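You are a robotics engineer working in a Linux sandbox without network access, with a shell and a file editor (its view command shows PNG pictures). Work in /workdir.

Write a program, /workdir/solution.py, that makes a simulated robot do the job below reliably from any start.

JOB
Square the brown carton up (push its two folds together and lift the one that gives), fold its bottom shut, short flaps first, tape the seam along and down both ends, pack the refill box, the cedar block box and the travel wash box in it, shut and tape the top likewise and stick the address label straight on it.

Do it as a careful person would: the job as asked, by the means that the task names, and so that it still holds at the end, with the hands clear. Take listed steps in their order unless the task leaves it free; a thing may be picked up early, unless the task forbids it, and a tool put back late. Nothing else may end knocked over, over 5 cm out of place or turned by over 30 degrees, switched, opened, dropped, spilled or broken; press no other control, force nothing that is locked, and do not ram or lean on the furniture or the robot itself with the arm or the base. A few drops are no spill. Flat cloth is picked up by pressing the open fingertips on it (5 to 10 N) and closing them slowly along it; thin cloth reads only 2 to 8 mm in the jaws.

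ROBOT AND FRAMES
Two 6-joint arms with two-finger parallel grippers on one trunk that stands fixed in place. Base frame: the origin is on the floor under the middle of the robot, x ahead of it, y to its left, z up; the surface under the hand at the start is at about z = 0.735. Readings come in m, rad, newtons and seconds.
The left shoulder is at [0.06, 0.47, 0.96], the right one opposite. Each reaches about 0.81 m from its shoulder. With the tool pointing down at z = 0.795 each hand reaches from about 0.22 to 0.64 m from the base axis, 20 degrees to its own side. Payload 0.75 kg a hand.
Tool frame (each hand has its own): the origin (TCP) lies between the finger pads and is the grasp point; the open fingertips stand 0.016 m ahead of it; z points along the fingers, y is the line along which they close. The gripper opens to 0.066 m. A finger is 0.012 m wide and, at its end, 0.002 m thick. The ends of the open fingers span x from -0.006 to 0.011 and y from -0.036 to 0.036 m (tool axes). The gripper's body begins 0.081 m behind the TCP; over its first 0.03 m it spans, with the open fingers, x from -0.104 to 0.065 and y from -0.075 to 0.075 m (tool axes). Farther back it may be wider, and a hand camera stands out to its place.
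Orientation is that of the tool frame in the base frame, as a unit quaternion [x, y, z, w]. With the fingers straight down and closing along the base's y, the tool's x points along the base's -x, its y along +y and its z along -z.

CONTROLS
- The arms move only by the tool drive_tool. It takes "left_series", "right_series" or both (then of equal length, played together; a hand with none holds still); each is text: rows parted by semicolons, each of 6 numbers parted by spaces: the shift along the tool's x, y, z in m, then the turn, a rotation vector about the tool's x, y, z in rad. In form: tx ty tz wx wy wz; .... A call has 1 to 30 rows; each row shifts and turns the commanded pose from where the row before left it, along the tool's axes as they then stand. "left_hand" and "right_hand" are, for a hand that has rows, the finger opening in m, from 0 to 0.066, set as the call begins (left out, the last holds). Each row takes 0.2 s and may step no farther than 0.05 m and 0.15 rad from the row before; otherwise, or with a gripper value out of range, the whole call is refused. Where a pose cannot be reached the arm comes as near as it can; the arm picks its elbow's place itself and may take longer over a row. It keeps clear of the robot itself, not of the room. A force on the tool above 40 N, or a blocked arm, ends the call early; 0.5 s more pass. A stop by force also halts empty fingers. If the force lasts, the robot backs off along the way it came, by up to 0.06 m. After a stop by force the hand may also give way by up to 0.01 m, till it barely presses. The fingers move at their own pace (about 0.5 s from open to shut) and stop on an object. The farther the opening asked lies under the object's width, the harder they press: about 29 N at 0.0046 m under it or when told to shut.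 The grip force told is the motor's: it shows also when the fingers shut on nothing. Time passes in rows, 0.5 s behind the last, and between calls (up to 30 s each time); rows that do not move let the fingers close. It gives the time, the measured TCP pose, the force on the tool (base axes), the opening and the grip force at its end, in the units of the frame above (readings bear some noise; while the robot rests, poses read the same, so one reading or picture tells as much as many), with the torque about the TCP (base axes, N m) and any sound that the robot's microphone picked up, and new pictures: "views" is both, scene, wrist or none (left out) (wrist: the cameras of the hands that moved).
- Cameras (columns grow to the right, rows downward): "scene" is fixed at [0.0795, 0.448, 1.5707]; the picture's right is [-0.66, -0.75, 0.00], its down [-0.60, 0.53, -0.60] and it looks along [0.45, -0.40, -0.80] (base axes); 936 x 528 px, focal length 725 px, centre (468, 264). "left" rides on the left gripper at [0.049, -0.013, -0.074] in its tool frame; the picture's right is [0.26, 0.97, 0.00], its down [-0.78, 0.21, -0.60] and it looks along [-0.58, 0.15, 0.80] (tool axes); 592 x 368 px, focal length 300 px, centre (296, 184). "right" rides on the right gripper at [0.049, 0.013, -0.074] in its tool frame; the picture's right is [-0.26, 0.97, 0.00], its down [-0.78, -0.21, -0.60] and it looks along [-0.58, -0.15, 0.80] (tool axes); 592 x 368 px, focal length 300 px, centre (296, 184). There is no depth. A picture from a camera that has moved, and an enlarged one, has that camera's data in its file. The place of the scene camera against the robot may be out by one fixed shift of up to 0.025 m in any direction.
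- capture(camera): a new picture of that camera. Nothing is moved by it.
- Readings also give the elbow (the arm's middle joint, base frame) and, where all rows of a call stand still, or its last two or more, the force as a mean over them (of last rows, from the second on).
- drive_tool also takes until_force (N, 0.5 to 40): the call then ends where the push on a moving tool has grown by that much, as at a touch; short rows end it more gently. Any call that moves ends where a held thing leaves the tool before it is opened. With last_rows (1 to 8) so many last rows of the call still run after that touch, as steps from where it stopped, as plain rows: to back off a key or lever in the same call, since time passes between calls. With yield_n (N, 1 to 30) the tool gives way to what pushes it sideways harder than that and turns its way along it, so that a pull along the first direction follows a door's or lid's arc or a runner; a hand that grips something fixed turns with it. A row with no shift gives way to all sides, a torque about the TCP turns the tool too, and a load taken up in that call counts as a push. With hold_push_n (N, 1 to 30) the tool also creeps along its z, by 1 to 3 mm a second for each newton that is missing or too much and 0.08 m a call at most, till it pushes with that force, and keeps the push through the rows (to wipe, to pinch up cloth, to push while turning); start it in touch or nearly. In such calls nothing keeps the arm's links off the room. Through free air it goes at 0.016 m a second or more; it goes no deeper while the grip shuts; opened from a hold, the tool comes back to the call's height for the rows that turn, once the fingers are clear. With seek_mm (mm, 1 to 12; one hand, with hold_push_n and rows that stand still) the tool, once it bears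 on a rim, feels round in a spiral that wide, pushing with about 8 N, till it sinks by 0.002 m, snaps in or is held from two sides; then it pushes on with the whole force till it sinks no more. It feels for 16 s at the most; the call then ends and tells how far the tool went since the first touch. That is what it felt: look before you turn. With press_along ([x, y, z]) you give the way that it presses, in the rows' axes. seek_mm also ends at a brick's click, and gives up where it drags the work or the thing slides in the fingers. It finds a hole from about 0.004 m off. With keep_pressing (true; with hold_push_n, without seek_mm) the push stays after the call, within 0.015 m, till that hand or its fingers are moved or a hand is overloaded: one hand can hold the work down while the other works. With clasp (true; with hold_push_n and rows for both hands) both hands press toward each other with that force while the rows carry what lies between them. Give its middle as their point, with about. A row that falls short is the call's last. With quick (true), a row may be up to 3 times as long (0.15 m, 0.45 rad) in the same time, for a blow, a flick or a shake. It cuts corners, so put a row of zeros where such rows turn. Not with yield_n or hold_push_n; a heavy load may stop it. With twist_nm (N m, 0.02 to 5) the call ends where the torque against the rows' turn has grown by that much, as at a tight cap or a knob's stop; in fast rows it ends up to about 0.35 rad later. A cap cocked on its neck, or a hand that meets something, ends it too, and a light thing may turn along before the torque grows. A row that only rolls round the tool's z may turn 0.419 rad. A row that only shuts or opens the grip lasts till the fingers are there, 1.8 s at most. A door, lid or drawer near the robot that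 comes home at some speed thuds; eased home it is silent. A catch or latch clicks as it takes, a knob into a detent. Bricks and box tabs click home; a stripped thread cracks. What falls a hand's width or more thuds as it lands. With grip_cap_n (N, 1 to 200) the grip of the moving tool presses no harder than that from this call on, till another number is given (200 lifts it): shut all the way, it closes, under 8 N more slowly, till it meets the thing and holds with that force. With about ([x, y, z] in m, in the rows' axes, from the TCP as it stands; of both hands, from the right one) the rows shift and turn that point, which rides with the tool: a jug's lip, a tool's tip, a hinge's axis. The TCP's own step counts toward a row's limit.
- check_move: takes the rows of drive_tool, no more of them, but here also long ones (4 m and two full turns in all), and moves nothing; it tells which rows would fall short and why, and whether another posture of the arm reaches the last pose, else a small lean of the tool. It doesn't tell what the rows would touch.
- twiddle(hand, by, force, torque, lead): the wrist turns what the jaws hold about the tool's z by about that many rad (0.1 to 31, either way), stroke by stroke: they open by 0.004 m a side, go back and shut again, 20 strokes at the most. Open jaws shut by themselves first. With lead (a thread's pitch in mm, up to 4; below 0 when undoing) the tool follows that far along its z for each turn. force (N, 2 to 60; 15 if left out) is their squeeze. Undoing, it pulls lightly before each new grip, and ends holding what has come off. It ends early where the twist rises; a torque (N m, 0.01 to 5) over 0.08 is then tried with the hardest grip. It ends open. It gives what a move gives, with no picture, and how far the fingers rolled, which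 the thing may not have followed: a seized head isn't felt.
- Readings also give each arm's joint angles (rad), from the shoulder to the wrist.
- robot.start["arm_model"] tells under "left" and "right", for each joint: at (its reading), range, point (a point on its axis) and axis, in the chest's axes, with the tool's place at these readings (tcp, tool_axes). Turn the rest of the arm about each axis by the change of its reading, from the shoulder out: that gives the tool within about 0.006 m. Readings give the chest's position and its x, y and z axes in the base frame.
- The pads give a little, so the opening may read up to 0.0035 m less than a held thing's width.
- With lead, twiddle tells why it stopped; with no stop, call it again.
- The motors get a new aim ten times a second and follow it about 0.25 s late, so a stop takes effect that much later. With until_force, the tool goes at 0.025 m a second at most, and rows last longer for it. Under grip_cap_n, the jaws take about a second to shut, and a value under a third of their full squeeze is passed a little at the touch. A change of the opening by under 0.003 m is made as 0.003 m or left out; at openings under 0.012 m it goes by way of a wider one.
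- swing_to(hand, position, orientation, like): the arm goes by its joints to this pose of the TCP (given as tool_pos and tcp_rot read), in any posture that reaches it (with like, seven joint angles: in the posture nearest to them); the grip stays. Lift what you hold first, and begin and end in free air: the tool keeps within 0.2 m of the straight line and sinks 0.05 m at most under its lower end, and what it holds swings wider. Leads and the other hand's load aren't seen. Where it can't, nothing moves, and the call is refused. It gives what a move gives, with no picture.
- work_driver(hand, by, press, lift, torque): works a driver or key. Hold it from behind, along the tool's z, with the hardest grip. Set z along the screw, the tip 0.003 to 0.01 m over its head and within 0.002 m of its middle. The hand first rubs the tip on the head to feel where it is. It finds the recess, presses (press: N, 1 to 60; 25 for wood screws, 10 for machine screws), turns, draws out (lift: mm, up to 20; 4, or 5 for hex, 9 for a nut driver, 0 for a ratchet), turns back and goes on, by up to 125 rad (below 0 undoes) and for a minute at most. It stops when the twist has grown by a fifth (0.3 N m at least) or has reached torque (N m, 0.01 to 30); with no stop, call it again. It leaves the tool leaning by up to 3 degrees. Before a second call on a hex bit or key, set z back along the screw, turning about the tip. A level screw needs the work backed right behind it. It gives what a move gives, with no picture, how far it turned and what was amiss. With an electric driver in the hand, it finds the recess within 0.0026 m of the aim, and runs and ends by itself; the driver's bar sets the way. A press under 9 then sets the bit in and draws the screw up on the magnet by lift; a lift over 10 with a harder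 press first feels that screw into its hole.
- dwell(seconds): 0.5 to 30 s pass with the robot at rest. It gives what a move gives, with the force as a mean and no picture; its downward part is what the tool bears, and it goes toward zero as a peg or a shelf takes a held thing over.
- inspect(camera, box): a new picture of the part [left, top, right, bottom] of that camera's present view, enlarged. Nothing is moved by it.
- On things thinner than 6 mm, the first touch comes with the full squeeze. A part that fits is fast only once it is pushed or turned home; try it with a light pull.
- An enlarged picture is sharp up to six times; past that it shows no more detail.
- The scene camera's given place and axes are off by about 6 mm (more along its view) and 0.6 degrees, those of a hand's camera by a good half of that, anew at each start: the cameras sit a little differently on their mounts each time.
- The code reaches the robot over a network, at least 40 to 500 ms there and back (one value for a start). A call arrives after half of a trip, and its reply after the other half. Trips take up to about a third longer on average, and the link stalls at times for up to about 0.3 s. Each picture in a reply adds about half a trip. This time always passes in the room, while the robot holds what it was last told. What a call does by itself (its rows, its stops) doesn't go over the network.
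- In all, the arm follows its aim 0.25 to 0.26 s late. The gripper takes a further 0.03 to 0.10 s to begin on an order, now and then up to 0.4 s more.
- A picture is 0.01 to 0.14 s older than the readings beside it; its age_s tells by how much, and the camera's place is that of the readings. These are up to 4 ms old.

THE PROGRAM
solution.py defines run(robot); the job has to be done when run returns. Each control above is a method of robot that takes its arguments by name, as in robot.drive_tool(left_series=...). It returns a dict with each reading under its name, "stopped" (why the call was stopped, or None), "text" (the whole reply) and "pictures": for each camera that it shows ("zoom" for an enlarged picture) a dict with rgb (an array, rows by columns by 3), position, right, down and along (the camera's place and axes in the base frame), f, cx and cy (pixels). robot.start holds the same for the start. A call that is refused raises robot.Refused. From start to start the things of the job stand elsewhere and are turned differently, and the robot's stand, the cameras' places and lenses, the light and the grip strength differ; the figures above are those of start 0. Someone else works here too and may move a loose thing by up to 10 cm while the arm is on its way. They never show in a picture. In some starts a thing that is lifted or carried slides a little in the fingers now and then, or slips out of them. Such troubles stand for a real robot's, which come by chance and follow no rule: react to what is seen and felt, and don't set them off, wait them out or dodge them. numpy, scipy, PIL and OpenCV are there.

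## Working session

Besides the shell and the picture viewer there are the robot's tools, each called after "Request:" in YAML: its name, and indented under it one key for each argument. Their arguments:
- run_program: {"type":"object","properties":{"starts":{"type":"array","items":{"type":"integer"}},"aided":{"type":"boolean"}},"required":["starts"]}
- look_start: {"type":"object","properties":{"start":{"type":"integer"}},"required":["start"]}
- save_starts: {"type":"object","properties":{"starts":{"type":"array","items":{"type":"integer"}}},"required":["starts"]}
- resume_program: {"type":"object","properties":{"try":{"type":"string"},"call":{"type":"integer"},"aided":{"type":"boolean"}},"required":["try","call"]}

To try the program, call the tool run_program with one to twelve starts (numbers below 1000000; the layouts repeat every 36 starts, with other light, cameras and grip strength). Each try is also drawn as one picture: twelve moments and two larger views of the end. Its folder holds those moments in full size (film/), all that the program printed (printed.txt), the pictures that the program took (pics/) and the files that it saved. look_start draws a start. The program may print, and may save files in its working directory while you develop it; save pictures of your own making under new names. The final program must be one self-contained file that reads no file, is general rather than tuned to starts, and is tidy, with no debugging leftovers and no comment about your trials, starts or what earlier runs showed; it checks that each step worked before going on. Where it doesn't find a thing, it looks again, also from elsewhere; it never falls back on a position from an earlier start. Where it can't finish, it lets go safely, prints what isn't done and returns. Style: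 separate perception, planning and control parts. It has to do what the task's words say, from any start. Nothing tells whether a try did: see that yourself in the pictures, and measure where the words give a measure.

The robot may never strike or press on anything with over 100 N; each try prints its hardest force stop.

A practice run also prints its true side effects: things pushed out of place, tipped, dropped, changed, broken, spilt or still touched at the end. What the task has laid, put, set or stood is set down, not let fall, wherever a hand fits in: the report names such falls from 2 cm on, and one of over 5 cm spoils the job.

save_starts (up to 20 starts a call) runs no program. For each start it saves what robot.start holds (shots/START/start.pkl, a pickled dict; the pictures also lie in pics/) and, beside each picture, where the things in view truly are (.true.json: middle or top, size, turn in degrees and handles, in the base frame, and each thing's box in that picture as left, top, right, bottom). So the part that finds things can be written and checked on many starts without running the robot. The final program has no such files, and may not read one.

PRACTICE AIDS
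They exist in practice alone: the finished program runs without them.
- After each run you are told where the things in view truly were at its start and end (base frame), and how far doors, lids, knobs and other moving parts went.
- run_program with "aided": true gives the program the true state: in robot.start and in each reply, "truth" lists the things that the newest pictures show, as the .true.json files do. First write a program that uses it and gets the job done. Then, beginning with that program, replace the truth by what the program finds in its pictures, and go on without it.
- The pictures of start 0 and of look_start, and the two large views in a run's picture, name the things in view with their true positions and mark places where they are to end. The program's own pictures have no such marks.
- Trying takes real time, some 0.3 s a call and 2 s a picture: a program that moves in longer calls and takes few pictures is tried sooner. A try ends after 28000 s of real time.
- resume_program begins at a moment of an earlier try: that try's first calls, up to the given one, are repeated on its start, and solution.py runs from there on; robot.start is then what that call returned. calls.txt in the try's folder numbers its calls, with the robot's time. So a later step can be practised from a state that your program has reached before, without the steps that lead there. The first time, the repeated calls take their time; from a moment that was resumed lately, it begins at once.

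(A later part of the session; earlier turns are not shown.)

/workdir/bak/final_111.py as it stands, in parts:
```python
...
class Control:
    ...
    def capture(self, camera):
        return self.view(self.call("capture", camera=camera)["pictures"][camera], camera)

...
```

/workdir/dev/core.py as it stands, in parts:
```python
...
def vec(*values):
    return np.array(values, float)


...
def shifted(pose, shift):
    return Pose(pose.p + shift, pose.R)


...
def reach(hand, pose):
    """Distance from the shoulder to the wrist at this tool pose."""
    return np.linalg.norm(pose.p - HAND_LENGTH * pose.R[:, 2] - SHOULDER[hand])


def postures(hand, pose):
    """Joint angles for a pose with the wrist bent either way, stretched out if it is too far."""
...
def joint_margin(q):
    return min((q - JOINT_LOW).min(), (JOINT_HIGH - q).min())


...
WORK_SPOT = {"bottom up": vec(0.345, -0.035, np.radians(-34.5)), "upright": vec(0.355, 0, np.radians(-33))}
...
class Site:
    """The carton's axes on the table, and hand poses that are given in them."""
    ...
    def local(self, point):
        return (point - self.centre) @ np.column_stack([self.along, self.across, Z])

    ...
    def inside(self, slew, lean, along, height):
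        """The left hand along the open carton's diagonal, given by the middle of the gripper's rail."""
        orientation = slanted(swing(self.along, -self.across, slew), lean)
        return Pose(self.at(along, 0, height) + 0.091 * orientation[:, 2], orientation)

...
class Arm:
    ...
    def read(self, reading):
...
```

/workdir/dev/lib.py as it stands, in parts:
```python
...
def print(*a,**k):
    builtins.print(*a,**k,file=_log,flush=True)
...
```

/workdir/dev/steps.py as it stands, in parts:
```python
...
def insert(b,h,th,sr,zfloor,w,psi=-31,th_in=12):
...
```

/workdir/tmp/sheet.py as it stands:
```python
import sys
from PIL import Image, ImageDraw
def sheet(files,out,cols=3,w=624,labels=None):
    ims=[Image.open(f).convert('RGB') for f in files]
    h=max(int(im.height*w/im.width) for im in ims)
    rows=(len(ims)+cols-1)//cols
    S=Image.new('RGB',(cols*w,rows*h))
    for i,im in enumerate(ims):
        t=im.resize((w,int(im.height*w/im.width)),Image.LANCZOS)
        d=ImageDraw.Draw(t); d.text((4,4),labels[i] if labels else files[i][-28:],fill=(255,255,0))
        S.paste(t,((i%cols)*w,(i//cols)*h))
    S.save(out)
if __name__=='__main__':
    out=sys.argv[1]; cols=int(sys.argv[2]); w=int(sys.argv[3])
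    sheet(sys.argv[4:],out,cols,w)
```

```bash
cd /workdir && grep -n "PACKING\b" -A6 src/e_poses.py | head -60; grep -n "def box_pose" -A14 src/e_poses.py; grep -n "def inside" -A14 src/e_poses.py; grep -n "def seen_inside" -A22 src/c_vision.py; grep -n "def colour_map" -A22 src/*.py; grep -n "BOX_COLOURS =" -A6 src/*.py;  grep -n "BOX_SIZES =" -A4 src/*.py; sed -n 1,76p src/g_steps.py; sed -n 452,504p src/g_steps.py
```

```text
31:PACKING = {"refill box": Packing(Grasp(-5, 0, -0.025), -0.022, ()),
32-           "travel wash box": Packing(Grasp(22, 0, 0.008), 0.012, ()),
33-           "cedar block box": Packing(Grasp(15, 0, 0), -0.028, ("refill box", "travel wash box"))}
34-# How the label is taken: the tool's pitch, which of its sides is up, and the wrist's posture.
35-LabelHold = namedtuple("LabelHold", "pitch side flipped")
36-LABEL_DEPTH, LABEL_LIFT, LABEL_WAIT, LABEL_ACROSS = 0.019, 0.1, 0.12, -0.031
37-
--
341:        grasps = [PACKING[name].grasp] * self.world.things[name].level
342-        return next(self.box_holds("left", self.estimate[name], grasps, self.packing_obstacles(name)), None)
343-
344-    def box_move(self, name):
345-        """The hand, the box's state, the grasp and the new place for carrying a box elsewhere, if there are any."""
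346-        obstacles = self.planner.obstacles([name])
347-        for offset, hand in itertools.product((0, 0.02), HANDS):
--
361:            next_grasps, next_obstacles = [PACKING[name].grasp], self.packing_obstacles(name)
362-        else:
363-            areas = [(corners, 0.005) for corners in self.others(name)]
364-            next_grasps, next_obstacles = MOVING_GRASPS[::3], obstacles
365-        places = [vec(*place) for place in itertools.product(
366-            np.arange(0.3, 0.61, 0.02), np.arange(-0.1, 0.51, 0.02), np.radians(np.arange(-120, 121, 15)))]
367-        for place in sorted(places, key=lambda place: np.linalg.norm(place[:2] - state[:2])
54:def box_pose(state, grasp):
55-    """The tool's pose on a box that lies at (x, y, yaw)."""
56-    forward, roll = heading(state[2]), np.radians(grasp.roll)
57-    tips = vec(state[0], state[1], TABLE + 0.014 + 0.012 * abs(np.sin(roll)) + grasp.rise) - grasp.offset * forward
58-    return tips_at(tips, slanted(forward, grasp.lean) @ spin(0, roll))
59-
60-
61-def gun_grasp(place, lean=35):
62-    """The tool's pose on the handle of the lying gun."""
63-    forward = place.R[:, 0]
64-    pointing = swing(-Z, forward, lean)
65-    return Pose(place.p + place.R @ vec(-0.058, -0.017, GUN_HEIGHT) + 0.008 * pointing, frame(pointing, forward))
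66-
67-
68-def hang_grasp(gun, hold, raised=0):
179:    def inside(self, slew, lean, along, height):
180-        """The left hand along the open carton's diagonal, given by the middle of the gripper's rail."""
181-        orientation = slanted(swing(self.along, -self.across, slew), lean)
182-        return Pose(self.at(along, 0, height) + 0.091 * orientation[:, 2], orientation)
183-
184-    def label_hold(self, hold, along, height):
185-        """The right hand with the label over the front flap; it is centred at an `along` of zero."""
186-        tips = self.at(along + LABEL_SIZE[0] / 2 - LABEL_DEPTH, LABEL_ACROSS, self.top + height)
187-        return tips_at(tips, frame(swing(-self.along, -Z, 28), hold.side * self.across))
188-
189-
190-class Layout:
191-    """Decides where the things have to lie for the work, and how to take them."""
192-
193-    def __init__(self, world, planner):
392:    def seen_inside(self, view, name):
393-        """How large a patch of a box's colour shows in the open carton, as a share of the box's top."""
394-        pose = self.camera_pose(view)
395-        pixels, depth = view.project(pose, np.vstack(self.parts("carton")[4:8]))
396-        like = colour_map(view.colours, BOX_COLOURS[name]) > 0.5
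397-        patch = paint(np.zeros(view.size, np.uint8), [pixels]) & like
398-        return patch.sum() * ((depth.max() + 0.1) / view.focal) ** 2 / BOX_SIZES[name][:2].prod()
399-
400-    def patch(self, view, centre, normal, size):
401-        """Colours on a patch of the carton that is given from the middle of its top; none if it does not show."""
402-        camera, (origin, rotation) = self.camera_pose(view), self.place("carton")
403-        grid = np.mgrid[-0.5:0.5:15j, -0.5:0.5:15j].reshape(2, -1).T * size
404-        local = centre + grid @ np.array([np.cross(Y, normal), Y])
405-        points = origin + (carton_middle(self.carton.stance) + LONG_HINGE + CARD) * Z + local @ rotation.T
406-        pixels, depth = view.project(camera, points)
407-        shown = ((pixels > 2).all(1) & (pixels < vec(*view.size[::-1]) - 3).all(1) & (depth > View.NEAR)
408-                 & (sample(view.robot, pixels[None])[0] == 0))
409-        if shown.mean() < 0.6 or unit(camera.p - points.mean(0)) @ rotation @ normal < 0.25:
410-            return None
411-        return sample(view.colours, pixels[None, shown])[0]
412-
413-    def seam_is_shut(self, view):
414-        """Whether the middle of the top shows as even card, with no more than a slit in it."""
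src/c_vision.py:14:def colour_map(colours, name):
src/c_vision.py-15-    """How much each pixel looks like the named colour, given its colours against the table's."""
src/c_vision.py-16-    warm, green, bright = cv2.split(colours)
src/c_vision.py-17-    if name == "white":
src/c_vision.py-18-        return ramp(bright, 0.15, 0.3) * ramp(-np.abs(warm), -0.48, -0.38)
src/c_vision.py-19-    if name == "dark":
src/c_vision.py-20-        return ramp(-bright, 0.45, 0.75)
src/c_vision.py-21-    if name == "card":
src/c_vision.py-22-        return ramp(warm, 0.28, 0.42) * ramp(green, -0.18, -0.1) * ramp(-green, -0.35, -0.28)
src/c_vision.py-23-    if name == "green":
src/c_vision.py-24-        return ramp(green, 0.1, 0.18) * ramp(2 * green - warm, 0.05, 0.2) * ramp(bright, -1.6, -1.3)
src/c_vision.py-25-    if name == "blue":
src/c_vision.py-26-        return ramp(-warm, 0.2, 0.35) * np.maximum(ramp(bright, -0.8, -0.5), ramp(-warm, 0.55, 0.7))
src/c_vision.py-27-    red = ramp(-green, 0.1, 0.2) * ramp(warm, 0.25, 0.45) * ramp(bright, -1.9, -1.6)
src/c_vision.py-28-    return red if name == "red" else np.maximum(red, ramp(warm, 0.85, 1.05))
src/c_vision.py-29-
src/c_vision.py-30-
src/c_vision.py-31-def sample(image, points):
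src/c_vision.py-32-    return cv2.remap(image, points.astype(np.float32), None, cv2.INTER_LINEAR,
src/c_vision.py-33-                     borderMode=cv2.BORDER_REPLICATE)
src/c_vision.py-34-
src/c_vision.py-35-
src/c_vision.py-36-def paint(canvas, outlines, value=1):
src/b_shapes.py:10:BOX_COLOURS = {"refill box": "green", "travel wash box": "blue", "cedar block box": "red"}
src/b_shapes.py-11-GUN_HEIGHT, ROLLER_RADIUS, LABEL_HEIGHT = 0.029, 0.012, 0.075
src/b_shapes.py-12-LABEL_SIZE = vec(0.1146, 0.0772, 0)
src/b_shapes.py-13-GUN_ROLL, GUN_ROLLER = vec(0.0368, 0.0099, 0), vec(0.1415, -0.051, 0)
src/b_shapes.py-14-# The gun in the tool frame, once it has sagged to its stop in the jaws.
src/b_shapes.py-15-GUN_IN_HAND = Pose(vec(0.045, -0.017, 0.036), frame(swing(-Z, X, 49.5), swing(X, Z, 49.5)))
src/b_shapes.py-16-# Places that the tape should cover, from the middle of the carton's top, each with the way it faces: the seam, and
src/b_shapes.py:7:BOX_SIZES = {"refill box": vec(0.105, 0.046, 0.040),
src/b_shapes.py-8-             "travel wash box": vec(0.090, 0.044, 0.035),
src/b_shapes.py-9-             "cedar block box": vec(0.080, 0.050, 0.030)}
src/b_shapes.py-10-BOX_COLOURS = {"refill box": "green", "travel wash box": "blue", "cedar block box": "red"}
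src/b_shapes.py-11-GUN_HEIGHT, ROLLER_RADIUS, LABEL_HEIGHT = 0.029, 0.012, 0.075
# ----------------------------------------------------------------------------
# The job
# ----------------------------------------------------------------------------
SURVEY_SPOTS = {"right": [(0.42, -0.4), (0.56, -0.3), (0.42, -0.08), (0.5, -0.25), (0.55, -0.05)],
                "left": [(0.42, 0.3), (0.55, 0.15), (0.4, 0.05), (0.55, 0.33), (0.55, 0.0)]}
# Heights over the table at which the left and the right fingertip are tried on the folds.
FOLD_HEIGHTS = [(0.0022, 0.0087), (0.0022, 0.0072), (0.0037, 0.0087), (0.0022, 0.0102), (0.001, 0.0072),
                (0.0037, 0.0072), (0.001, 0.0087), (0.0037, 0.0102)]
GENTLE_GRIP = 14
# How strokes with the gun are tried: how far behind the seam the roller is aimed, as the pressed gun gives toward the
# front, and the push on a wall that will do once the tape runs.
Stroke = namedtuple("Stroke", "across push")
STROKES = (Stroke(0.006, 3.4), Stroke(0.012, 4.2), Stroke(0.001, 4.2))


class Workbench:
    """What all steps share: the robot, the estimate of the things, and the plainest moves."""

    def __init__(self, robot):
        self.world = World()
        self.estimate = self.world.estimate
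        self.control = Control(robot, self.world)
        self.arms, self.planner = self.control.arms, self.control.planner
        self.eyes = Eyes(self.control)
        self.layout = Layout(self.world, self.planner)
        self.gun_home, self.gun_hung_from = None, None
        self.gun_in_hand, self.gun_grip = GUN_IN_HAND, 0.0
        self.clasp = MIDDLE_CLASPS[0]
        self.packed, self.packed_anyhow = set(), False
        self.label_hold, self.label_laid = None, False
        self.strokes, self.joined, self.stroke = Counter(), set(), STROKES[0]

    def site(self, name="carton"):
        return Site(self.estimate[name], self.world.carton.stance)

    def park(self, hand):
        self.control.travel(hand, PARKED[hand])

    def clear_hands(self):
        for hand in HANDS:
            self.park(hand)

    def approach(self, hand, name, pose_for, **options):
        """Brings a hand to a pose that goes by a thing, and looks from there whether the thing is still in place."""
        doubted = False
        for _ in range(5):
            wanted = pose_for()
            self.control.travel(hand, wanted, **options)
            self.control.stay([hand], 1)
            if not (self.eyes.glance(hand, name) or doubted):
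                self.eyes.locate(name, hand)
                doubted = np.linalg.norm(pose_for().p - wanted.p) < 0.015
            elif step_count(wanted, pose_for(), 0.02, 0.15) == 1:
                self.control.move(hand, pose_for())
                self.control.settle(hand)
                return
        raise Failed(f"the {name} does not stay in one place")

    def flap_angle(self, side):
        """How far the front (-1) or the back (1) long flap is folded in."""
        return max(np.degrees(self.estimate["carton"][5 + side]), 0)

    def expect_flaps(self, long, short, spread=0.08):
        """Takes up how the upper flaps now stand, and that the work may have nudged the carton."""
        flaps = np.radians([long[0], short, long[1], short])
        shear_spread = max(self.estimate.spread("carton")[3], 0.04)
        self.estimate.set("carton", np.r_[self.estimate["carton"][:4], flaps],
                          np.r_[0.006, 0.006, 0.03, shear_spread, np.where(flaps > 0.1, spread, 0.02)])

    def expect_carton(self, stance, place, shear, flaps, spread):
        self.world.carton.stance = stance
        self.estimate.set("carton", np.r_[place, np.radians(np.r_[shear, flaps])],
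                          np.r_[spread, spread, 5 * spread, 0.07, np.full(4, 0.01)])
        self.world.known.add("carton")


    def work_spot(self):
        return Site(WORK_SPOT[self.world.carton.stance], self.world.carton.stance)

    def off_spot(self):
        return np.linalg.norm(vec(1, 1, 0.15) * (self.work_spot().state - self.site().state))

    def site_on_spot(self):
        if self.off_spot() > 0.025:
            raise Failed("the carton is no longer on the work spot")
        return self.site()

    def centre_carton(self):
        """Brings the standing carton back to the work spot, if it has got away from there."""
        for _ in range(4):
            if self.off_spot() < 0.012:
                return
            there = self.work_spot()
            dev("centre", there.state - self.site().state)
            if self.flap_angle(1) < 15:
                self.draw_by_flap(there)
            else:
                self.carry_between_hands(there)
            self.estimate.set("carton", np.r_[there.state, self.estimate["carton"][3:]],
                              np.r_[0.01, 0.01, 0.08, 0.04, self.estimate.spread("carton")[4:]])
            self.eyes.locate("carton", "left")
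        raise Failed("the carton could not be brought back to the work spot")

    def draw_by_flap(self, there):
        """Slides the carton by its upright back flap."""
        control, arm = self.control, self.arms["left"]

        def pinch(site):
            shear = self.estimate["carton"][3]
            return site.flap_pinch(site.at(HALF_WIDTH * np.cos(shear), HALF_WIDTH + CARD / 2, site.long_hinge), 90, 15)

        self.approach("left", "carton", lambda: backed_off(pinch(self.site()), 0.07), grip=0.05)
        here = self.site()
        control.move("left", pinch(here), speed=0.02)
        control.grip("left", 0)
        path = [shifted(pinch(here.toward(there, share)), 0.003 * Z) for share in (0, 0.5, 1)]
        control.move("left", path + [pinch(there)], speed=0.008, turning=0.05)
        control.settle("left")
        control.grip("left", 0.04)
        control.move("left", backed_off(arm.aim, 0.08))

    def carry_between_hands(self, there):
        height = there.top - 0.025
        here = self.clasp_carton(height, ALL_CLASPS)
        stops = [(share, height + lift, 0, 0) for share, lift in ((0, 0.006), (1, 0.006), (1, 0))]
        self.move_clasp(here, there, stops, 8, speed=0.008)
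        self.release_clasp(here, there, height, 0)
```

```bash
cd /workdir && sed -n '386,408p' runs/111_start546/calls.txt | cut -c1-200; ls runs/113_start546 runs/113_start546/pics runs/114_start546 runs/114_start546/pics; cat runs/114_start546/printed.txt | cut -c1-300 | head -20; cat build.py; cat dev/shim.py | head -150
```

```text
386 619.4 s drive_tool
387 621.0 s drive_tool
388 621.2 s capture
389 628.0 s drive_tool
390 628.8 s drive_tool
391 629.0 s capture
392 630.0 s drive_tool
393 630.9 s drive_tool
394 631.8 s drive_tool
395 633.0 s drive_tool
396 633.9 s drive_tool
397 634.7 s drive_tool
398 638.2 s drive_tool
399 639.7 s drive_tool
400 643.8 s drive_tool
401 645.5 s drive_tool
402 646.8 s drive_tool
403 647.7 s drive_tool
404 649.4 s drive_tool
405 650.6 s drive_tool
406 652.1 s drive_tool
407 653.2 s drive_tool
408 656.3 s drive_tool
runs/113_start546:
calls.txt
film
film.png
pics
printed.txt
solution.py

runs/113_start546/pics:
453_scene.json
453_scene.png
454_left.json
454_left.png
455_zoom.json
455_zoom.png

runs/114_start546:
calls.txt
film
film.png
pics
printed.txt
solution.py

runs/114_start546/pics:
448_scene.json
448_scene.png
449_left.json
449_left.png
450_zoom.json
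450_zoom.png
time: 643.8
left_tool_pos: [0.3468, -0.0037, 1.0306]
left_tcp_rot: [0.599, 0.792, -0.062, 0.096]
left_wrist_force: [-2.4, 8.1, -4.4]
left_ft_torque: [0.02, -0.2, -0.06]
left_grip_width: 0.045
left_grasp_force: 12.4
left_joint angles: [1.009, 0.574, 0.0, 0.845, 0.047, 1.499, -0.284]
left_elbow: [0.1729, 0.2898, 1.1801]
right_tool_pos: [0.2531, -0.549, 1.1024]
right_tcp_rot: [0.015, 1.0, 0.0, -0.003]
right_wrist_force: [1.2, 0.2, -0.3]
right_ft_torque: [0.02, -0.03, -0.05]
right_grip_width: 0.0
right_grasp_force: 25.7
right_joint angles: [-0.386, -0.48, 0.0, 1.888, -0.003, 1.74, -0.358]
right_elbow: [-0.0199, -0.4379, 1.2541]
left joints allow a turn about the tool's z of: [2.793, -3.316]
ches
{'name': 'brown carton', 'centre': [0.243, -0.142, 0.802], 'yaw': 128.0, 'tilt': 87}
"""build.py final | build.py dev [to=STEP] [resume=RUN:STEP] [test=FILE] [pics=1]"""
import glob,sys,re,os,pickle
def source(upto='z',dev=False):
    s=''.join(open(f).read() for f in sorted(glob.glob('/workdir/src/[a-z]_*.py')) if f.split('/')[-1][0]<=upto).rstrip()+'\n'
    return s if dev else re.sub(r'(?m)^ *dev(_\w+)?\(.*\n','',s)
if __name__=='__main__':
    s=source(); open('/workdir/dev/core.py','w').write(s)
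    if sys.argv[1]=='dev':
        o=dict(a.split('=') for a in sys.argv[2:])
        s=source(dev=True)+f'\n\nOPT={o!r}\n'+open('/workdir/dev/shim.py').read()
        if 'test' in o: s+='\n'+open(o['test']).read()
        if 'resume' in o:
            for r,k in (x.split(':') for x in o['resume'].split(',')): print('resume',r,'call',open(f'/workdir/runs/{r}/state{k}.txt').read())
    open('/workdir/solution.py','w').write(s)
    compile(s,'solution.py','exec'); print('built',len(s.split('\n')),'lines')
# ---- development only ----
import builtins, pickle, os, sys, time, traceback
np.set_printoptions(precision=4,suppress=True,linewidth=220)
_log=open('log.txt','w') if 'runs' in os.getcwd() else None
def log(*a): builtins.print(*a,file=_log,flush=True)
class Spy:
    def __init__(s,robot,n=0):
        s.robot=robot; s.start=robot.start; s.Refused=robot.Refused; s.n=n; s.truth={}; s.t=0; s.take(robot.start)
    def take(s,r):
        s.t=r.get('time',s.t)
        for t in r.get('truth') or []: s.truth[t['name'].replace('brown carton','c')]=dict(t,at=s.n)
    def __getattr__(s,name):
        if name.startswith('__'): raise AttributeError(name)
        def f(**k):
            r=getattr(s.robot,name)(**k); s.n+=1; s.take(r)
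            if r.get('stopped') and 'was asked' not in r['stopped']: log('   STOP',s.n,r['stopped'][:90])
            for l in r['text'].split('\n'):
                if 'reach' in l or ('heard' in l and set(l.split('heard: ')[1].split(', '))!={'rip'}): log('   !!',s.n,l[:170])
            return r
        return f
ALT=[]; SPY=None; JOB=None; FITS=[]
def fmt(v):
    if isinstance(v,dict): return ' '.join(fmt(x) for x in v.values())
    if isinstance(v,(list,tuple)): return ' '.join(fmt(x) for x in v)
    if isinstance(v,np.ndarray): return '['+' '.join(fmt(x) for x in v)+']'
    if isinstance(v,(float,np.floating)): return '%.1f'%(v*1000) if abs(v)<0.45 else '%.3g'%v
    return str(v)
def cstate():
    o=[]
    for n,t in SPY.truth.items():
        if t['at']!=SPY.n: continue
        if n=='c': o.append(f"C{t['centre']} y{t['yaw']:.0f} t{t['tilt']}")
        elif n.startswith('c ') and 'now' in t and abs(t['now'])>0.5 and n not in('c back wall','c right wall'): o.append(''.join(w[0] for w in n.split()[1:])+f"={t['now']:.0f}")
    return ' '.join(sorted(o))
def dev(*a,truth=False):
    if truth and SPY.truth: SPY.capture(camera='scene')
    log(SPY.n,fmt(list(a)),cstate() if truth else '')
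def dev_zoom(point,size):
    if SPY.truth:
        JOB.eyes.zoom(block(np.full(3,size),point)); log(SPY.n,'  zoom')
def dev_shot(cam):
    if SPY.truth: SPY.capture(camera=cam); log(SPY.n,'  shot',cam)
MOT=[]
def dev_motion(arms,r):
    for a in arms: MOT.append((SPY.n,a.hand,a.goal.copy(),a.way.copy(),a.trim.copy(),a.force.copy(),a.motors.copy(),a.payload.weight,a.felt.copy(),bool(r['stopped'])))
def box_truth(name,site):
    if not SPY.truth: return ''
    SPY.capture(camera='scene'); t=SPY.truth.get(name)
    if t is None or t['at']<SPY.n-1: return 'unseen'
    return [site.local(vec(*t['centre'])),'yaw',int(np.degrees(wrap(np.radians(t['yaw'])-site.state[2],np.pi))),'tilt',t['tilt']]
def gun_truth(site):
    if not SPY.truth or 'gun' not in OPT: return ''
    if 'cams' in OPT: SPY.capture(camera='right')
    if 'zoom' in OPT: JOB.eyes.zoom(block(np.full(3,0.24),site.at(0,0,site.top)))
    else: SPY.capture(camera='scene')
    g=SPY.truth['red tape gun']
    if g['at']<SPY.n-2: return 'unseen'
    t=true_state(JOB.world,'carton'); sh=''
    if t is not None: sh=' c(%.0f %.0f %.0f)'%(*(1000*site.local(vec(*t[:2],0))[:2]),np.degrees(wrap(t[2]-site.state[2],np.pi)))
    u=-site.along; ey=site.across; d=vec(*g['centre'])-vec(*g['handles'][0])
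    ga=np.arctan2(d@u,-d[2])+np.arctan2(0.017,0.0935); ro=np.arcsin(d@ey/0.0935)
    gx=unit((-Z*np.cos(ga)+u*np.sin(ga))*np.cos(ro)+ey*np.sin(ro)); gy=-u*np.cos(ga)-Z*np.sin(ga)
    r=site.local(vec(*g['centre'])+0.1415*gx-0.051*gy)-site.top*Z
    return '| gam %.0f roll %.0f tilt %d roller (%.0f %.0f %.0f)'%(np.degrees(ga),np.degrees(ro),g['tilt'],*(1000*r))+sh+(' T%d'%SPY.truth['c']['tilt'] if SPY.truth['c']['tilt']!=90 else '')+' '+' '.join(x for x in cstate().split() if x[:3] in (('bbf','fbf') if site.stance!='upright' else ('btf','ftf')) and x[-2:]!='90')
def dev_fit(w,name,fit,u,share): FITS.append((name,fit,u,share))
TN={'flat carton':'c','leaflet':'carton leaflet','gun':'red tape gun','label':'address label'}
def true_state(w,name):
    T=SPY.truth; fresh=lambda k: k in T and T[k]['at']==SPY.n
    if name=='carton' and w.carton.stance!='lying':
        for a,b in (('c','c back wall'),('c front top flap','c back top flap'),('c front bottom flap','c back bottom flap'),('c left wall','c right wall')):
            if fresh(a) and fresh(b):
                k='pivot' if 'flap' in a else 'centre'; A,B=vec(*T[a].get(k,T[a]['centre'])),vec(*T[b].get(k,T[b]['centre']))
                return np.r_[(A+B)[:2]/2,np.radians(T['c']['yaw']) if fresh('c') else bearing(B-A) if 'left' in a else w.estimate[name][2]]
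        return None
    k='c' if name=='carton' else TN.get(name,name)
    if fresh(k): return np.r_[T[k]['centre'][:2],np.radians(T[k]['yaw']+90*(name=='label'))]
def dev_seen(w,view,names,found):
    o=[]
    for n in names:
        f=[x for x in FITS if x[0]==n]
        if not f: continue
        t=true_state(w,n) if n in found else None; e=''
        if t is not None: d=w.estimate[n][:3]-t; e='(%.0f %.0f %.0f)'%(d[0]*1000,d[1]*1000,np.degrees(wrap(d[2],np.pi)))
        if n=='carton' and n in found: e+=' '+str(np.degrees(w.estimate[n][3:]).round().astype(int))
        o.append(f"{n[:3]}{'' if n in found else '?'}{'*'*(len(f)-1)} {max(x[3] for x in f):.2f}{e}")
    log(SPY.n,'  see',view.camera[0],' '.join(o) or f'none {list(names)[:1]}')
    if FITS and _log:
        sys.path.insert(0,'/workdir/dev'); im=np.clip(view.rgb,0,255).astype(np.uint8).copy()
        for n,fit,u,share in FITS:
            for part in np.split(fit.corners(u)[0],fit.cuts): cv2.polylines(im,[cv2.convexHull(np.clip(part,-9e3,9e3).astype(np.int32))],True,(0,255,0) if n in found else (255,0,255),1)
        os.makedirs('fits',exist_ok=True); cv2.imwrite(f'fits/{SPY.n:04d}_{view.camera}.jpg',im[...,::-1])
    FITS.clear()
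class Pk(pickle.Pickler):
    def persistent_id(s,o):
        if o is SPY: return 'SPY'
        if isinstance(o,type) and globals().get(o.__name__) is o: return o.__name__
class Un(pickle.Unpickler):
    def persistent_load(s,k): return globals()[k]
STEP=[0]
def save(tag,first):
    if _log: Pk(open(f'state{tag}.pkl','wb')).dump((JOB,SPY.n,SPY.truth,SPY.start['pictures'],first)); open(f'state{tag}.txt','w').write(str(SPY.n))
def dev_trouble(t):
    log('TROUBLE',SPY.n,'step',STEP[0],t,[f.name for f in traceback.extract_tb(sys.exc_info()[2])][1:6]); print('TROUBLE step',STEP[0],'call',SPY.n,t[:80])
def dev_save():
    if SPY.truth:
        SPY.capture(camera='scene')
        log(SPY.n,'  after',cstate(),[(n,t['centre'],t['yaw'],t['tilt']) for n,t in SPY.truth.items() if t['at']==SPY.n and TN.get('gun')*('gun' in JOB.world.sought)==n or n in JOB.world.sought])
    JOB._t=SPY.t; save(f'T{SPY.n}',STEP[0])
def run(robot):
    global SPY,JOB
    SPY=Spy(robot); first=0
    if 'resume' in OPT:
        def miss(e): return sum(np.abs(np.delete(robot.start[h+'_joint angles'],2)-e[1][0].arms[h].motors).sum() for h in HANDS)+abs(robot.start['time']-getattr(e[1][0],'_t',robot.start['time']))
        k,(JOB,SPY.n,tr,pics,*rest)=min(((k,Un(open(f'/workdir/runs/{r}/state{k}.pkl','rb')).load()) for r,k in (x.split(':') for x in OPT['resume'].split(','))),key=miss)
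        first=rest[0] if rest else int(k)+1; SPY.truth=dict(tr,**SPY.truth); SPY.start=dict(SPY.start,pictures=pics)
        again=k[0]=='T'
        for a,v in vars(Job(SPY)).items(): JOB.__dict__.setdefault(a,v)
    else: JOB=Job(SPY); again=False
    steps=JOB.steps()
    if 'test' in globals(): steps=test(JOB,steps)
    if 'tries' in OPT: Job.ATTEMPTS=int(OPT['tries'])
    for k,(name,step) in list(enumerate(steps))[first:min(int(OPT.get('to',99))+1,first+int(OPT.get('n',99)))]:
        t=time.process_time(); STEP[0]=k
        if again and k==first:
            step=(lambda step,once=[1]: lambda: (once and once.pop() and JOB.look_again(),step()))(step)
        try:
            try: trouble=JOB.attempt(step)
            finally: _log and pickle.dump(MOT,open('motion.pkl','wb'))
        except Exception as e:
            log('CRASH',k,name,repr(e),traceback.format_exc()[-900:]); print('CRASH',k,name,repr(e)); return
        if trouble: log('FAILED',k,name,trouble); print('FAILED',k,name,trouble); return
        log(f'=== {k} {name} done: call {SPY.n} t {SPY.t:.0f} cpu {time.process_time()-t:.0f}')
        JOB._t=SPY.t; save(k,k+1)
    print('ALL DONE')
def dev_guess(w,view,gs,final=True):
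    if not final:
        ALT.append(gs[0]); return
    if ALT and gs: gs=gs+[g for g in sorted(ALT,key=lambda g:-g.share) if getattr(g.thing,'rest',0)!=getattr(gs[0].thing,'rest',0)][:1]
    ALT.clear()
    if not gs: log(SPY.n,'  guess none'); FITS.clear(); return
    n=gs[0].thing.name; t=SPY.truth.get(TN.get(n,n))
    log(SPY.n,'  guess',' | '.join('%s %.2f %s'%(getattr(g.thing,'rest',getattr(g.thing,'stance','')),g.share,(g.estimate[n][:6]*vec(1000,1000,57.3,57.3,57.3,1000)).round().astype(int)) for g in gs[:3]),'T',t and (t['centre'],t['yaw'],t['tilt']))
    if _log:
        im=np.clip(view.rgb,0,255).astype(np.uint8).copy(); g=gs[0]; pose=w.camera_pose(view,g.estimate)
        for part in g.thing.parts(g.estimate[n]): cv2.polylines(im,[cv2.convexHull(np.clip(view.project(pose,part)[0],-9e3,9e3).astype(np.int32))],True,(0,255,0),1)
        os.makedirs('fits',exist_ok=True); cv2.imwrite(f'fits/{SPY.n:04d}_guess.jpg',im[...,::-1])
    FITS.clear()
def dev_right(*a): pass
```

```bash
cd /workdir && cp solution.py /tmp/keep.py && cat > solution.py <<'EOF'
def run(robot):
    print([(k, robot.start[k]) for k in ("time", "left_tool_pos", "left_tcp_rot", "left_grip_width", "left_grasp_force")])
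    for n in range(1):
        r = robot.capture(camera="left")
        print([(t["centre"], t["yaw"], t["tilt"]) for t in r["truth"] if "refill" in t["name"]])
    robot.inspect(camera="scene", box=[150, 150, 700, 460])
EOF
cat runs/114_start546/printed.txt | tail -22 | cut -c1-200
```

```text
left_ft_torque: [0.02, -0.2, -0.06]
left_grip_width: 0.045
left_grasp_force: 12.4
left_joint angles: [1.009, 0.574, 0.0, 0.845, 0.047, 1.499, -0.284]
left_elbow: [0.1729, 0.2898, 1.1801]
right_tool_pos: [0.2531, -0.549, 1.1024]
right_tcp_rot: [0.015, 1.0, 0.0, -0.003]
right_wrist_force: [1.2, 0.2, -0.3]
right_ft_torque: [0.02, -0.03, -0.05]
right_grip_width: 0.0
right_grasp_force: 25.7
right_joint angles: [-0.386, -0.48, 0.0, 1.888, -0.003, 1.74, -0.358]
right_elbow: [-0.0199, -0.4379, 1.2541]
left joints allow a turn about the tool's z of: [2.793, -3.316]
ches
{'name': 'brown carton', 'centre': [0.243, -0.142, 0.802], 'yaw': 128.0, 'tilt': 87}
{'name': 'refill box', 'centre': [0.35, -0.002, 0.975], 'yaw': -72.0, 'tilt': 74}
{'name': 'brown carton back top flap', 'centre': [0.356, -0.048, 0.913], 'now': 3.1}
{'name': 'brown carton right top flap', 'centre': [0.23, -0.007, 0.906], 'now': -0.0}
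{'name': 'brown carton front top flap', 'centre': [0.239, -0.146, 0.906], 'now': -0.8}
{'name': 'brown carton left top flap', 'centre': [0.367, -0.184, 0.906], 'now': 0.0}
{'name': 'brown carton back wall', 'centre': [0.361, -0.044, 0.809], 'now': 92.5}
```

Request:
resume_program:
  try: "111_start546"
  call: 399
  aided: true

```text
start 546: the program ran to its end; ended at 640 s after 2 calls; force stops 0; side effects: parcel refills is still touched; picture: runs/115_start546/film.png
truly, at the start (base frame, m): brown carton middle [0.354, 0.109, 0.737], turned -103.0 degrees; refill box middle [0.293, 0.401, 0.755], turned -87.0 degrees; brown carton inside top [0.296, 0.123, 0.813], turned -103.0 degrees; cedar block box middle [0.543, 0.263, 0.75], turned 95.0 degrees; travel wash box middle [0.43, 0.377, 0.752], turned 159.0 degrees; address label middle [0.509, -0.293, 0.81], turned -91.0 degrees; brown carton back wall middle [0.319, -0.037, 0.746], turned to 178.0 degrees (shut 90.0, open 0.0); brown carton back bottom flap middle [0.218, -0.013, 0.746], turned to 0.0 degrees (shut 90.0, open 0.0); brown carton back top flap middle [0.42, -0.06, 0.746], turned to 0.0 degrees (shut 90.0, open 0.0); brown carton front bottom flap middle [0.252, 0.133, 0.737], turned to 0.0 degrees (shut 90.0, open 0.0); brown carton left wall middle [0.362, 0.144, 0.743], turned to 2.0 degrees (shut 90.0, open 0.0); brown carton left bottom flap middle [0.264, 0.166, 0.743], turned to 0.0 degrees (shut 90.0, open 0.0); brown carton front top flap middle [0.455, 0.086, 0.737], turned to 0.0 degrees (shut 90.0, open 0.0); brown carton left top flap middle [0.459, 0.121, 0.743], turned to 0.0 degrees (shut 90.0, open 0.0)
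truly, at the end (base frame, m): brown carton middle [0.314, -0.065, 0.802], turned 145.0 degrees; refill box middle [0.292, 0.401, 0.816], turned -87.0 degrees; brown carton inside top [0.358, -0.002, 0.743], turned 145.0 degrees; cedar block box middle [0.543, 0.263, 0.75], turned 95.0 degrees; travel wash box middle [0.422, 0.377, 0.752], turned 135.0 degrees; address label middle [0.509, -0.293, 0.81], turned -91.0 degrees; brown carton right wall middle [0.263, 0.064, 0.802], turned to 87.5 degrees (shut 90.0, open 0.0); brown carton right top flap middle [0.263, 0.064, 0.902], turned to -0.0 degrees (shut 90.0, open 0.0); brown carton back wall middle [0.396, 0.065, 0.802], turned to 92.5 degrees (shut 90.0, open 0.0); brown carton back top flap middle [0.396, 0.065, 0.906], turned to 0.7 degrees (shut 90.0, open 0.0); brown carton right bottom flap middle [0.296, 0.043, 0.742], turned to 91.9 degrees (shut 90.0, open 0.0); brown carton back bottom flap middle [0.375, 0.034, 0.737], turned to 90.4 degrees (shut 90.0, open 0.0); red tape gun middle [0.336, -0.401, 0.764], turned -88.0 degrees; brown carton front bottom flap middle [0.336, -0.033, 0.737], turned to 90.3 degrees (shut 90.0, open 0.0); brown carton left bottom flap middle [0.415, -0.043, 0.741], turned to 90.8 degrees (shut 90.0, open 0.0); brown carton front top flap middle [0.314, -0.065, 0.906], turned to -0.8 degrees (shut 90.0, open 0.0)
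truly, parts that move: brown carton back wall turns from 90 (shut) to 0 (open) degrees: 178 at the start, 45 to 178 on the way, 92.5 at the end; brown carton back bottom flap turns from 90 (shut) to 0 (open) degrees: 0 at the start, -10.6 to 90.4 on the way, 90.4 at the end; brown carton back top flap turns from 90 (shut) to 0 (open) degrees: 0 at the start, -1.3 to 1.5 on the way, 0.7 at the end; brown carton front bottom flap turns from 90 (shut) to 0 (open) degrees: 0 at the start, -4.3 to 90.4 on the way, 90.3 at the end; brown carton left wall turns from 90 (shut) to 0 (open) degrees: 2 at the start, 2 to 135 on the way, 87.5 at the end; brown carton left bottom flap turns from 90 (shut) to 0 (open) degrees: 0 at the start, 0 to 159.8 on the way, 90.8 at the end; brown carton front top flap turns from 90 (shut) to 0 (open) degrees: 0 at the start, -0.8 to 3.9 on the way, -0.8 at the end; brown carton left top flap turns from 90 (shut) to 0 (open) degrees: 0 at the start, 0 to 0 on the way, 0 at the end
[('time', 639.7), ('left_tool_pos', [0.2933, 0.3724, 0.8257]), ('left_tcp_rot', [0.688, 0.725, 0.034, -0.018]), ('left_grip_width', 0.0447), ('left_grasp_force', 11.7)]
[([0.292, 0.401, 0.816], -87.0, 1)]
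```

```bash
cd /workdir && ls runs/115_start546/pics && python3 tmp/sheet.py tmp/s1.png 2 592 runs/115_start546/pics/*_left.png runs/114_start546/pics/449_left.png runs/115_start546/pics/*_zoom.png runs/114_start546/pics/450_zoom.png
```

```text
447_left.json
447_left.png
448_zoom.json
448_zoom.png
```

View /workdir/tmp/s1.png

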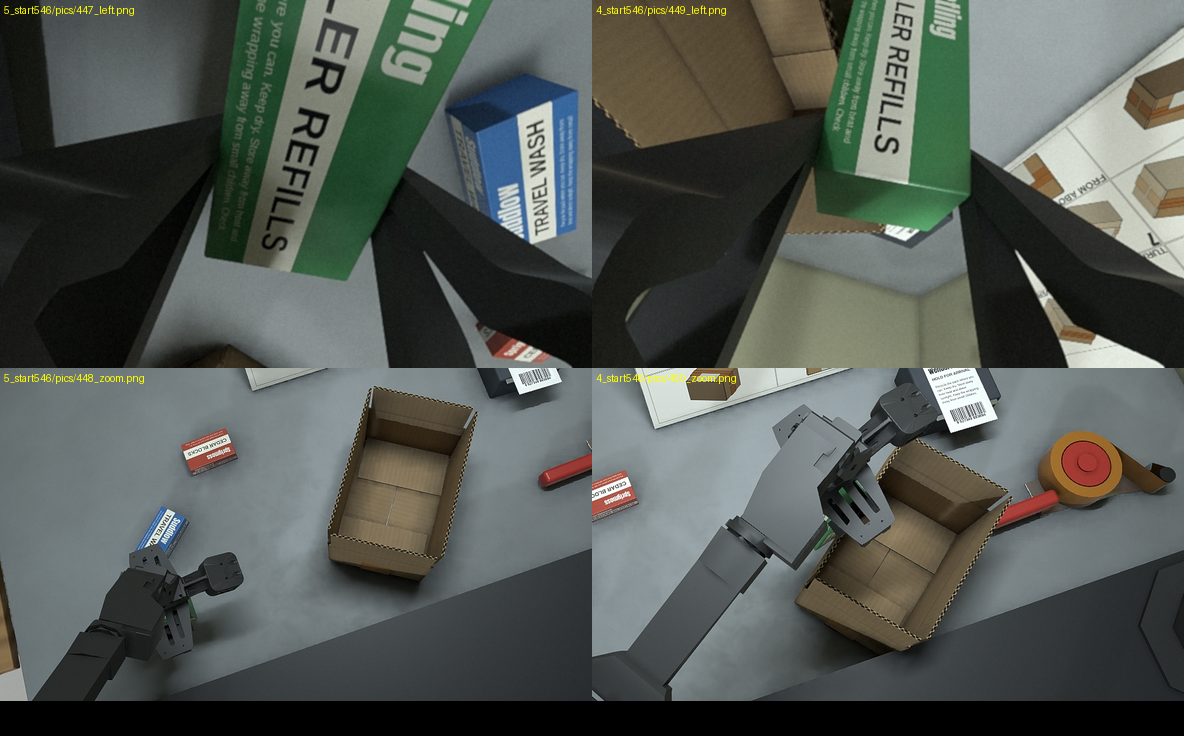

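```bash
cd /workdir && cp /tmp/keep.py solution.py && sed -n '/^class Planner/,/def viewpoint/p' src/d_plan.py; sed -n '/^class Layout/,/def gun_place/p' src/e_poses.py | head -40; sed -n '/def box_holds/,/def box_move/p' src/e_poses.py; grep -n "def lose" -A14 src/c_vision.py; grep -n "^def paint" -A10 src/c_vision.py; grep -n "^def slanted" -A5 src/*.py; grep -n "^HALF_\|^WORK_SPOT\|^HANGING_BALLS\|^FLAP\|^LONG_HINGE" src/*.py
```

```text
class Planner:
    def __init__(self, world, arms):
        self.world, self.arms = world, arms
        self.random = np.random.default_rng(2)

    def obstacles(self, ignore):
        found = list(FURNITURE)
        for name, region in self.world.sought.items():
            height = SOUGHT_HEIGHT.get(name, 0.08)
            found.append(Obstacle(BASE_FRAME, *np.c_[region.x, region.y, (0, TABLE + height)]))
        for name in sorted(self.world.known.difference(ignore)):
            pose, corners = self.world.place(name), self.world.corners(name)
            if name == "leaflet":
                face = Pose((corners[0] + corners[2]) / 2, frame(corners[1] - corners[0], pose.R[:, 0]))
                found.append(Obstacle(face, vec(-0.21, 0, 0), vec(0.21, 0.3, 0.297)))
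            elif name == "gun":
                found += [around(pose, pose.p + part @ pose.R.T) for part in self.world.things[name].pieces]
            else:
                found.append(around(pose, corners))
        return found

    def clearance(self, hand, joints, ignore=(), opening=None):
        """Least distance of an arm, and of what it holds, from everything else, for each posture."""
        arm, other = self.arms[hand], self.arms[OTHER[hand]]
        centres, radii = arm_balls(hand, np.atleast_2d(joints), opening or arm.opening, arm.held)
        others, sizes = arm_balls(other.hand, other.joints, other.opening, other.held)
        apart = (np.linalg.norm(centres[:, :, None] - others, axis=-1) - sizes).min(-1) - radii
        return np.minimum(room(hand, centres, radii, self.obstacles(ignore)), apart.min(-1) - 0.01)

    def can_take(self, hand, pose, opening, obstacles, margin=0.003):
        """Whether an arm by itself can comfortably take a pose."""
        joints = postures(hand, pose)[0]
        return (reach(hand, pose) < 0.593 and joint_margin(joints) > 0.1 and joints[4] > 0.25
                and room(hand, *arm_balls(hand, joints, opening), obstacles) > margin)

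    def over_table(self, hand, joints):
        """How far what a hand holds keeps from the table's edges, where it could fall to the floor."""
        held = self.arms[hand].held
        if not len(held):
            return np.ones(len(joints))
        middle = arm_balls(hand, joints, 0, held)[0][:, -len(held):].mean(1)
        return np.minimum(middle[:, 0] - TABLE_NEAR_EDGE, TABLE_LEFT_EDGE - middle[:, 1]) - 0.04

    def route(self, hand, start, end, ignore=()):
        """Postures between which the arm may move by its joints, the last one being `end`."""
        def clearance(joints):
            return self.clearance(hand, joints, ignore)[:, None]

        def both(joints):
            return np.c_[clearance(joints), self.over_table(hand, joints)]

        for gaps, spread in ((both, 0.3), (both, 0.5), (clearance, 0.5), (clearance, 0.8)):
            stops = self.try_route(start, end, gaps, spread)
            if stops:
                return stops
        raise Failed(f"there is no free way for the {hand} arm")

    def try_route(self, start, end, gaps, spread, margin=0.035):
        """A way through up to two random postures on which all gaps stay over the margin, but for near its ends."""
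        ends = np.array([start, end])
        tight = gaps(ends) - 0.004

        def free(first, second):
            line = joint_line(first, second, 0.05)
            away = np.abs((line[:, None] - ends) * JOINT_COST).max(-1, keepdims=True)
            return bool((gaps(line) > np.minimum((tight + 0.06 * away).min(1), margin)).all())

        def length(*stops):
            return np.linalg.norm(np.diff(stops, axis=0) * JOINT_COST, axis=1).sum()

        if free(start, end):
            return [end]
        share = np.clip(self.random.uniform(-0.3, 1.3, (600, 1)), 0, 1)
        scatter = self.random.normal(0, spread, (600, 6)) * self.random.uniform(0.3, 1, (600, 1))
        vias = np.clip(start + share * (end - start) + scatter, JOINT_LOW + 0.3, JOINT_HIGH - 0.3)
        if min(start[4], end[4]) > 0:
            vias[:, 4] = np.maximum(vias[:, 4], 0.25)
        firsts, lasts = [], []
        for via in sorted(vias[(gaps(vias) > margin).all(1)], key=lambda via: length(start, via, end))[:150]:
            reached, leads = free(start, via), free(via, end)
            if reached and leads:
                return [via, end]
            firsts += [via] * reached
            lasts += [via] * leads
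        pairs = sorted(itertools.product(firsts[:12], lasts[:12]), key=lambda pair: length(start, *pair, end))
        return next(([*pair, end] for pair in pairs if free(*pair)), None)

    def viewpoint(self, hand, points, near, distance, loose, side):
class Layout:
    """Decides where the things have to lie for the work, and how to take them."""

    def __init__(self, world, planner):
        self.world, self.estimate, self.planner = world, world.estimate, planner

    def others(self, *names):
        return [self.world.corners(name) for name in sorted(self.world.known.difference(names))]

    def gun_place(self, home):
    def box_holds(self, hand, state, grasps, obstacles):
        """The box's states, seen from either end, and the grasps in which a hand can take it."""
        for grasp in grasps:
            ends = [state + vec(0, 0, half) for half in (0, np.pi)]
            for end in sorted(ends, key=lambda end: abs(postures(hand, box_pose(end, grasp))[0][5])):
                pose = box_pose(end, grasp)
                if all(self.planner.can_take(hand, shifted(pose, lift * Z), WIDE_OPEN, obstacles)
                       for lift in (0, 0.06)):
                    yield end, grasp

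    def packing_obstacles(self, name):
        if "carton" in self.world.known:
            return self.planner.obstacles([name])
        return self.planner.obstacles([name, "flat carton"]) + [Site(WORK_SPOT["upright"], "upright").solid()]

    def packing_hold(self, name):
        grasps = [PACKING[name].grasp] * self.world.things[name].level
        return next(self.box_holds("left", self.estimate[name], grasps, self.packing_obstacles(name)), None)

    def box_move(self, name):
317:    def lose(self, name, point):
318-        """Takes up that a thing has fallen from about this point."""
319-        self.known.discard(name)
320-        self.fallen[name] = flat(point) + TABLE * Z
321-        self.sought[name] = Region(point[0] + vec(-0.3, 0.3), point[1] + vec(-0.3, 0.3), 0, 0)
322-
323-    def stop_seeking(self, name):
324-        self.sought.pop(name, None)
325-        self.fallen.pop(name, None)
326-
327-    def camera_groups(self, camera):
328-        return [camera] if camera == "scene" else [camera, camera + " play"]
329-
330-    def camera_pose(self, view, estimate=None):
331-        return view.pose((estimate or self.estimate).part(self.camera_groups(view.camera))[1])
36:def paint(canvas, outlines, value=1):
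37-    for corners in outlines:
38-        hull = cv2.convexHull(np.clip(corners * 8, -2e5, 2e5).astype(np.int32))
39-        cv2.fillConvexPoly(canvas, hull, value, shift=3)
40-    return canvas
41-
42-
43-class View:
44-    """One picture: its camera, its colours, and what the robot hides in it."""
45-
46-    NEAR = 0.02
src/e_poses.py:45:def slanted(forward, lean):
src/e_poses.py-46-    """Points down and by `lean` along `forward`, and closes across that plane."""
src/e_poses.py-47-    return frame(swing(-Z, forward, lean), -forward)
src/e_poses.py-48-
src/e_poses.py-49-
src/e_poses.py-50-def backed_off(pose, distance):
src/b_shapes.py:5:HALF_LENGTH, HALF_WIDTH, FLAP, CARD, SLOT = 0.11, 0.075, 0.075, 0.003, 0.003
src/b_shapes.py:6:LONG_HINGE, SHORT_HINGE = 0.0655, 0.0615
src/e_poses.py:7:WORK_SPOT = {"bottom up": vec(0.345, -0.035, np.radians(-34.5)), "upright": vec(0.355, 0, np.radians(-33))}
src/e_poses.py:17:HANGING_BALLS = (0.06, 0.05), (0.15, 0.08), (0.235, 0.055)
```

```bash
cd /workdir && cat > tmp/g1.py <<'EOF'
import sys; sys.path.insert(0,'/workdir/dev')
exec(open('/workdir/dev/core.py').read())
np.set_printoptions(precision=3,suppress=True)
for dx,dy,dt in ((0,0,0),(0.012,-0.0,0),(0.005,-0.011,0)):
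    site=Site(WORK_SPOT['upright']+vec(dx,dy,dt),'upright')
    print('site',site.state,'across',site.across)
    for lean in (12,20,30,38):
      for h in (0.385,0.40,0.415,0.43):
        o=[]
        for ac in (0,0.03,0.06,0.12,0.18):
            p=shifted(site.inside(40,lean,-0.02,h),ac*site.across); q=postures('left',p)[0]
            o.append('%.3f/%.2f'%(reach('left',p),joint_margin(q)))
        p=site.inside(40,lean,-0.02,h)
        print(lean,h,'tcp',site.local(p.p),*o)
    break
EOF
python3 tmp/g1.py
```

```text
site [ 0.355  0.    -0.576] across [ 0.545  0.839 -0.   ]
12 0.385 tcp [-0.006 -0.012  0.296] 0.580/0.62 0.569/0.68 0.560/0.72 0.546/0.76 0.538/0.76
12 0.4 tcp [-0.006 -0.012  0.311] 0.587/0.59 0.576/0.63 0.567/0.67 0.553/0.70 0.546/0.71
12 0.415 tcp [-0.006 -0.012  0.326] 0.594/0.51 0.584/0.57 0.575/0.61 0.561/0.65 0.554/0.66
12 0.43 tcp [-0.006 -0.012  0.341] 0.602/0.40 0.591/0.49 0.583/0.54 0.569/0.59 0.562/0.60
20 0.385 tcp [ 0.004 -0.02   0.299] 0.565/0.69 0.555/0.75 0.546/0.79 0.533/0.85 0.526/0.88
20 0.4 tcp [ 0.004 -0.02   0.314] 0.572/0.68 0.562/0.74 0.553/0.79 0.540/0.85 0.534/0.86
20 0.415 tcp [ 0.004 -0.02   0.329] 0.580/0.67 0.570/0.73 0.561/0.78 0.548/0.82 0.541/0.81
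20 0.43 tcp [ 0.004 -0.02   0.344] 0.588/0.64 0.578/0.71 0.569/0.74 0.556/0.76 0.550/0.76
30 0.385 tcp [ 0.015 -0.029  0.306] 0.547/0.77 0.537/0.82 0.528/0.86 0.516/0.91 0.510/0.93
30 0.4 tcp [ 0.015 -0.029  0.321] 0.554/0.77 0.544/0.82 0.536/0.85 0.523/0.91 0.518/0.93
30 0.415 tcp [ 0.015 -0.029  0.336] 0.562/0.76 0.552/0.81 0.543/0.85 0.531/0.91 0.526/0.93
30 0.43 tcp [ 0.015 -0.029  0.351] 0.569/0.75 0.560/0.80 0.551/0.84 0.539/0.90 0.534/0.93
38 0.385 tcp [ 0.023 -0.036  0.313] 0.532/0.82 0.522/0.86 0.514/0.90 0.502/0.95 0.497/0.97
38 0.4 tcp [ 0.023 -0.036  0.328] 0.539/0.82 0.530/0.86 0.521/0.90 0.510/0.95 0.505/0.97
38 0.415 tcp [ 0.023 -0.036  0.343] 0.547/0.82 0.537/0.86 0.529/0.90 0.517/0.95 0.513/0.97
38 0.43 tcp [ 0.023 -0.036  0.358] 0.555/0.81 0.545/0.86 0.537/0.90 0.526/0.95 0.521/0.97
```

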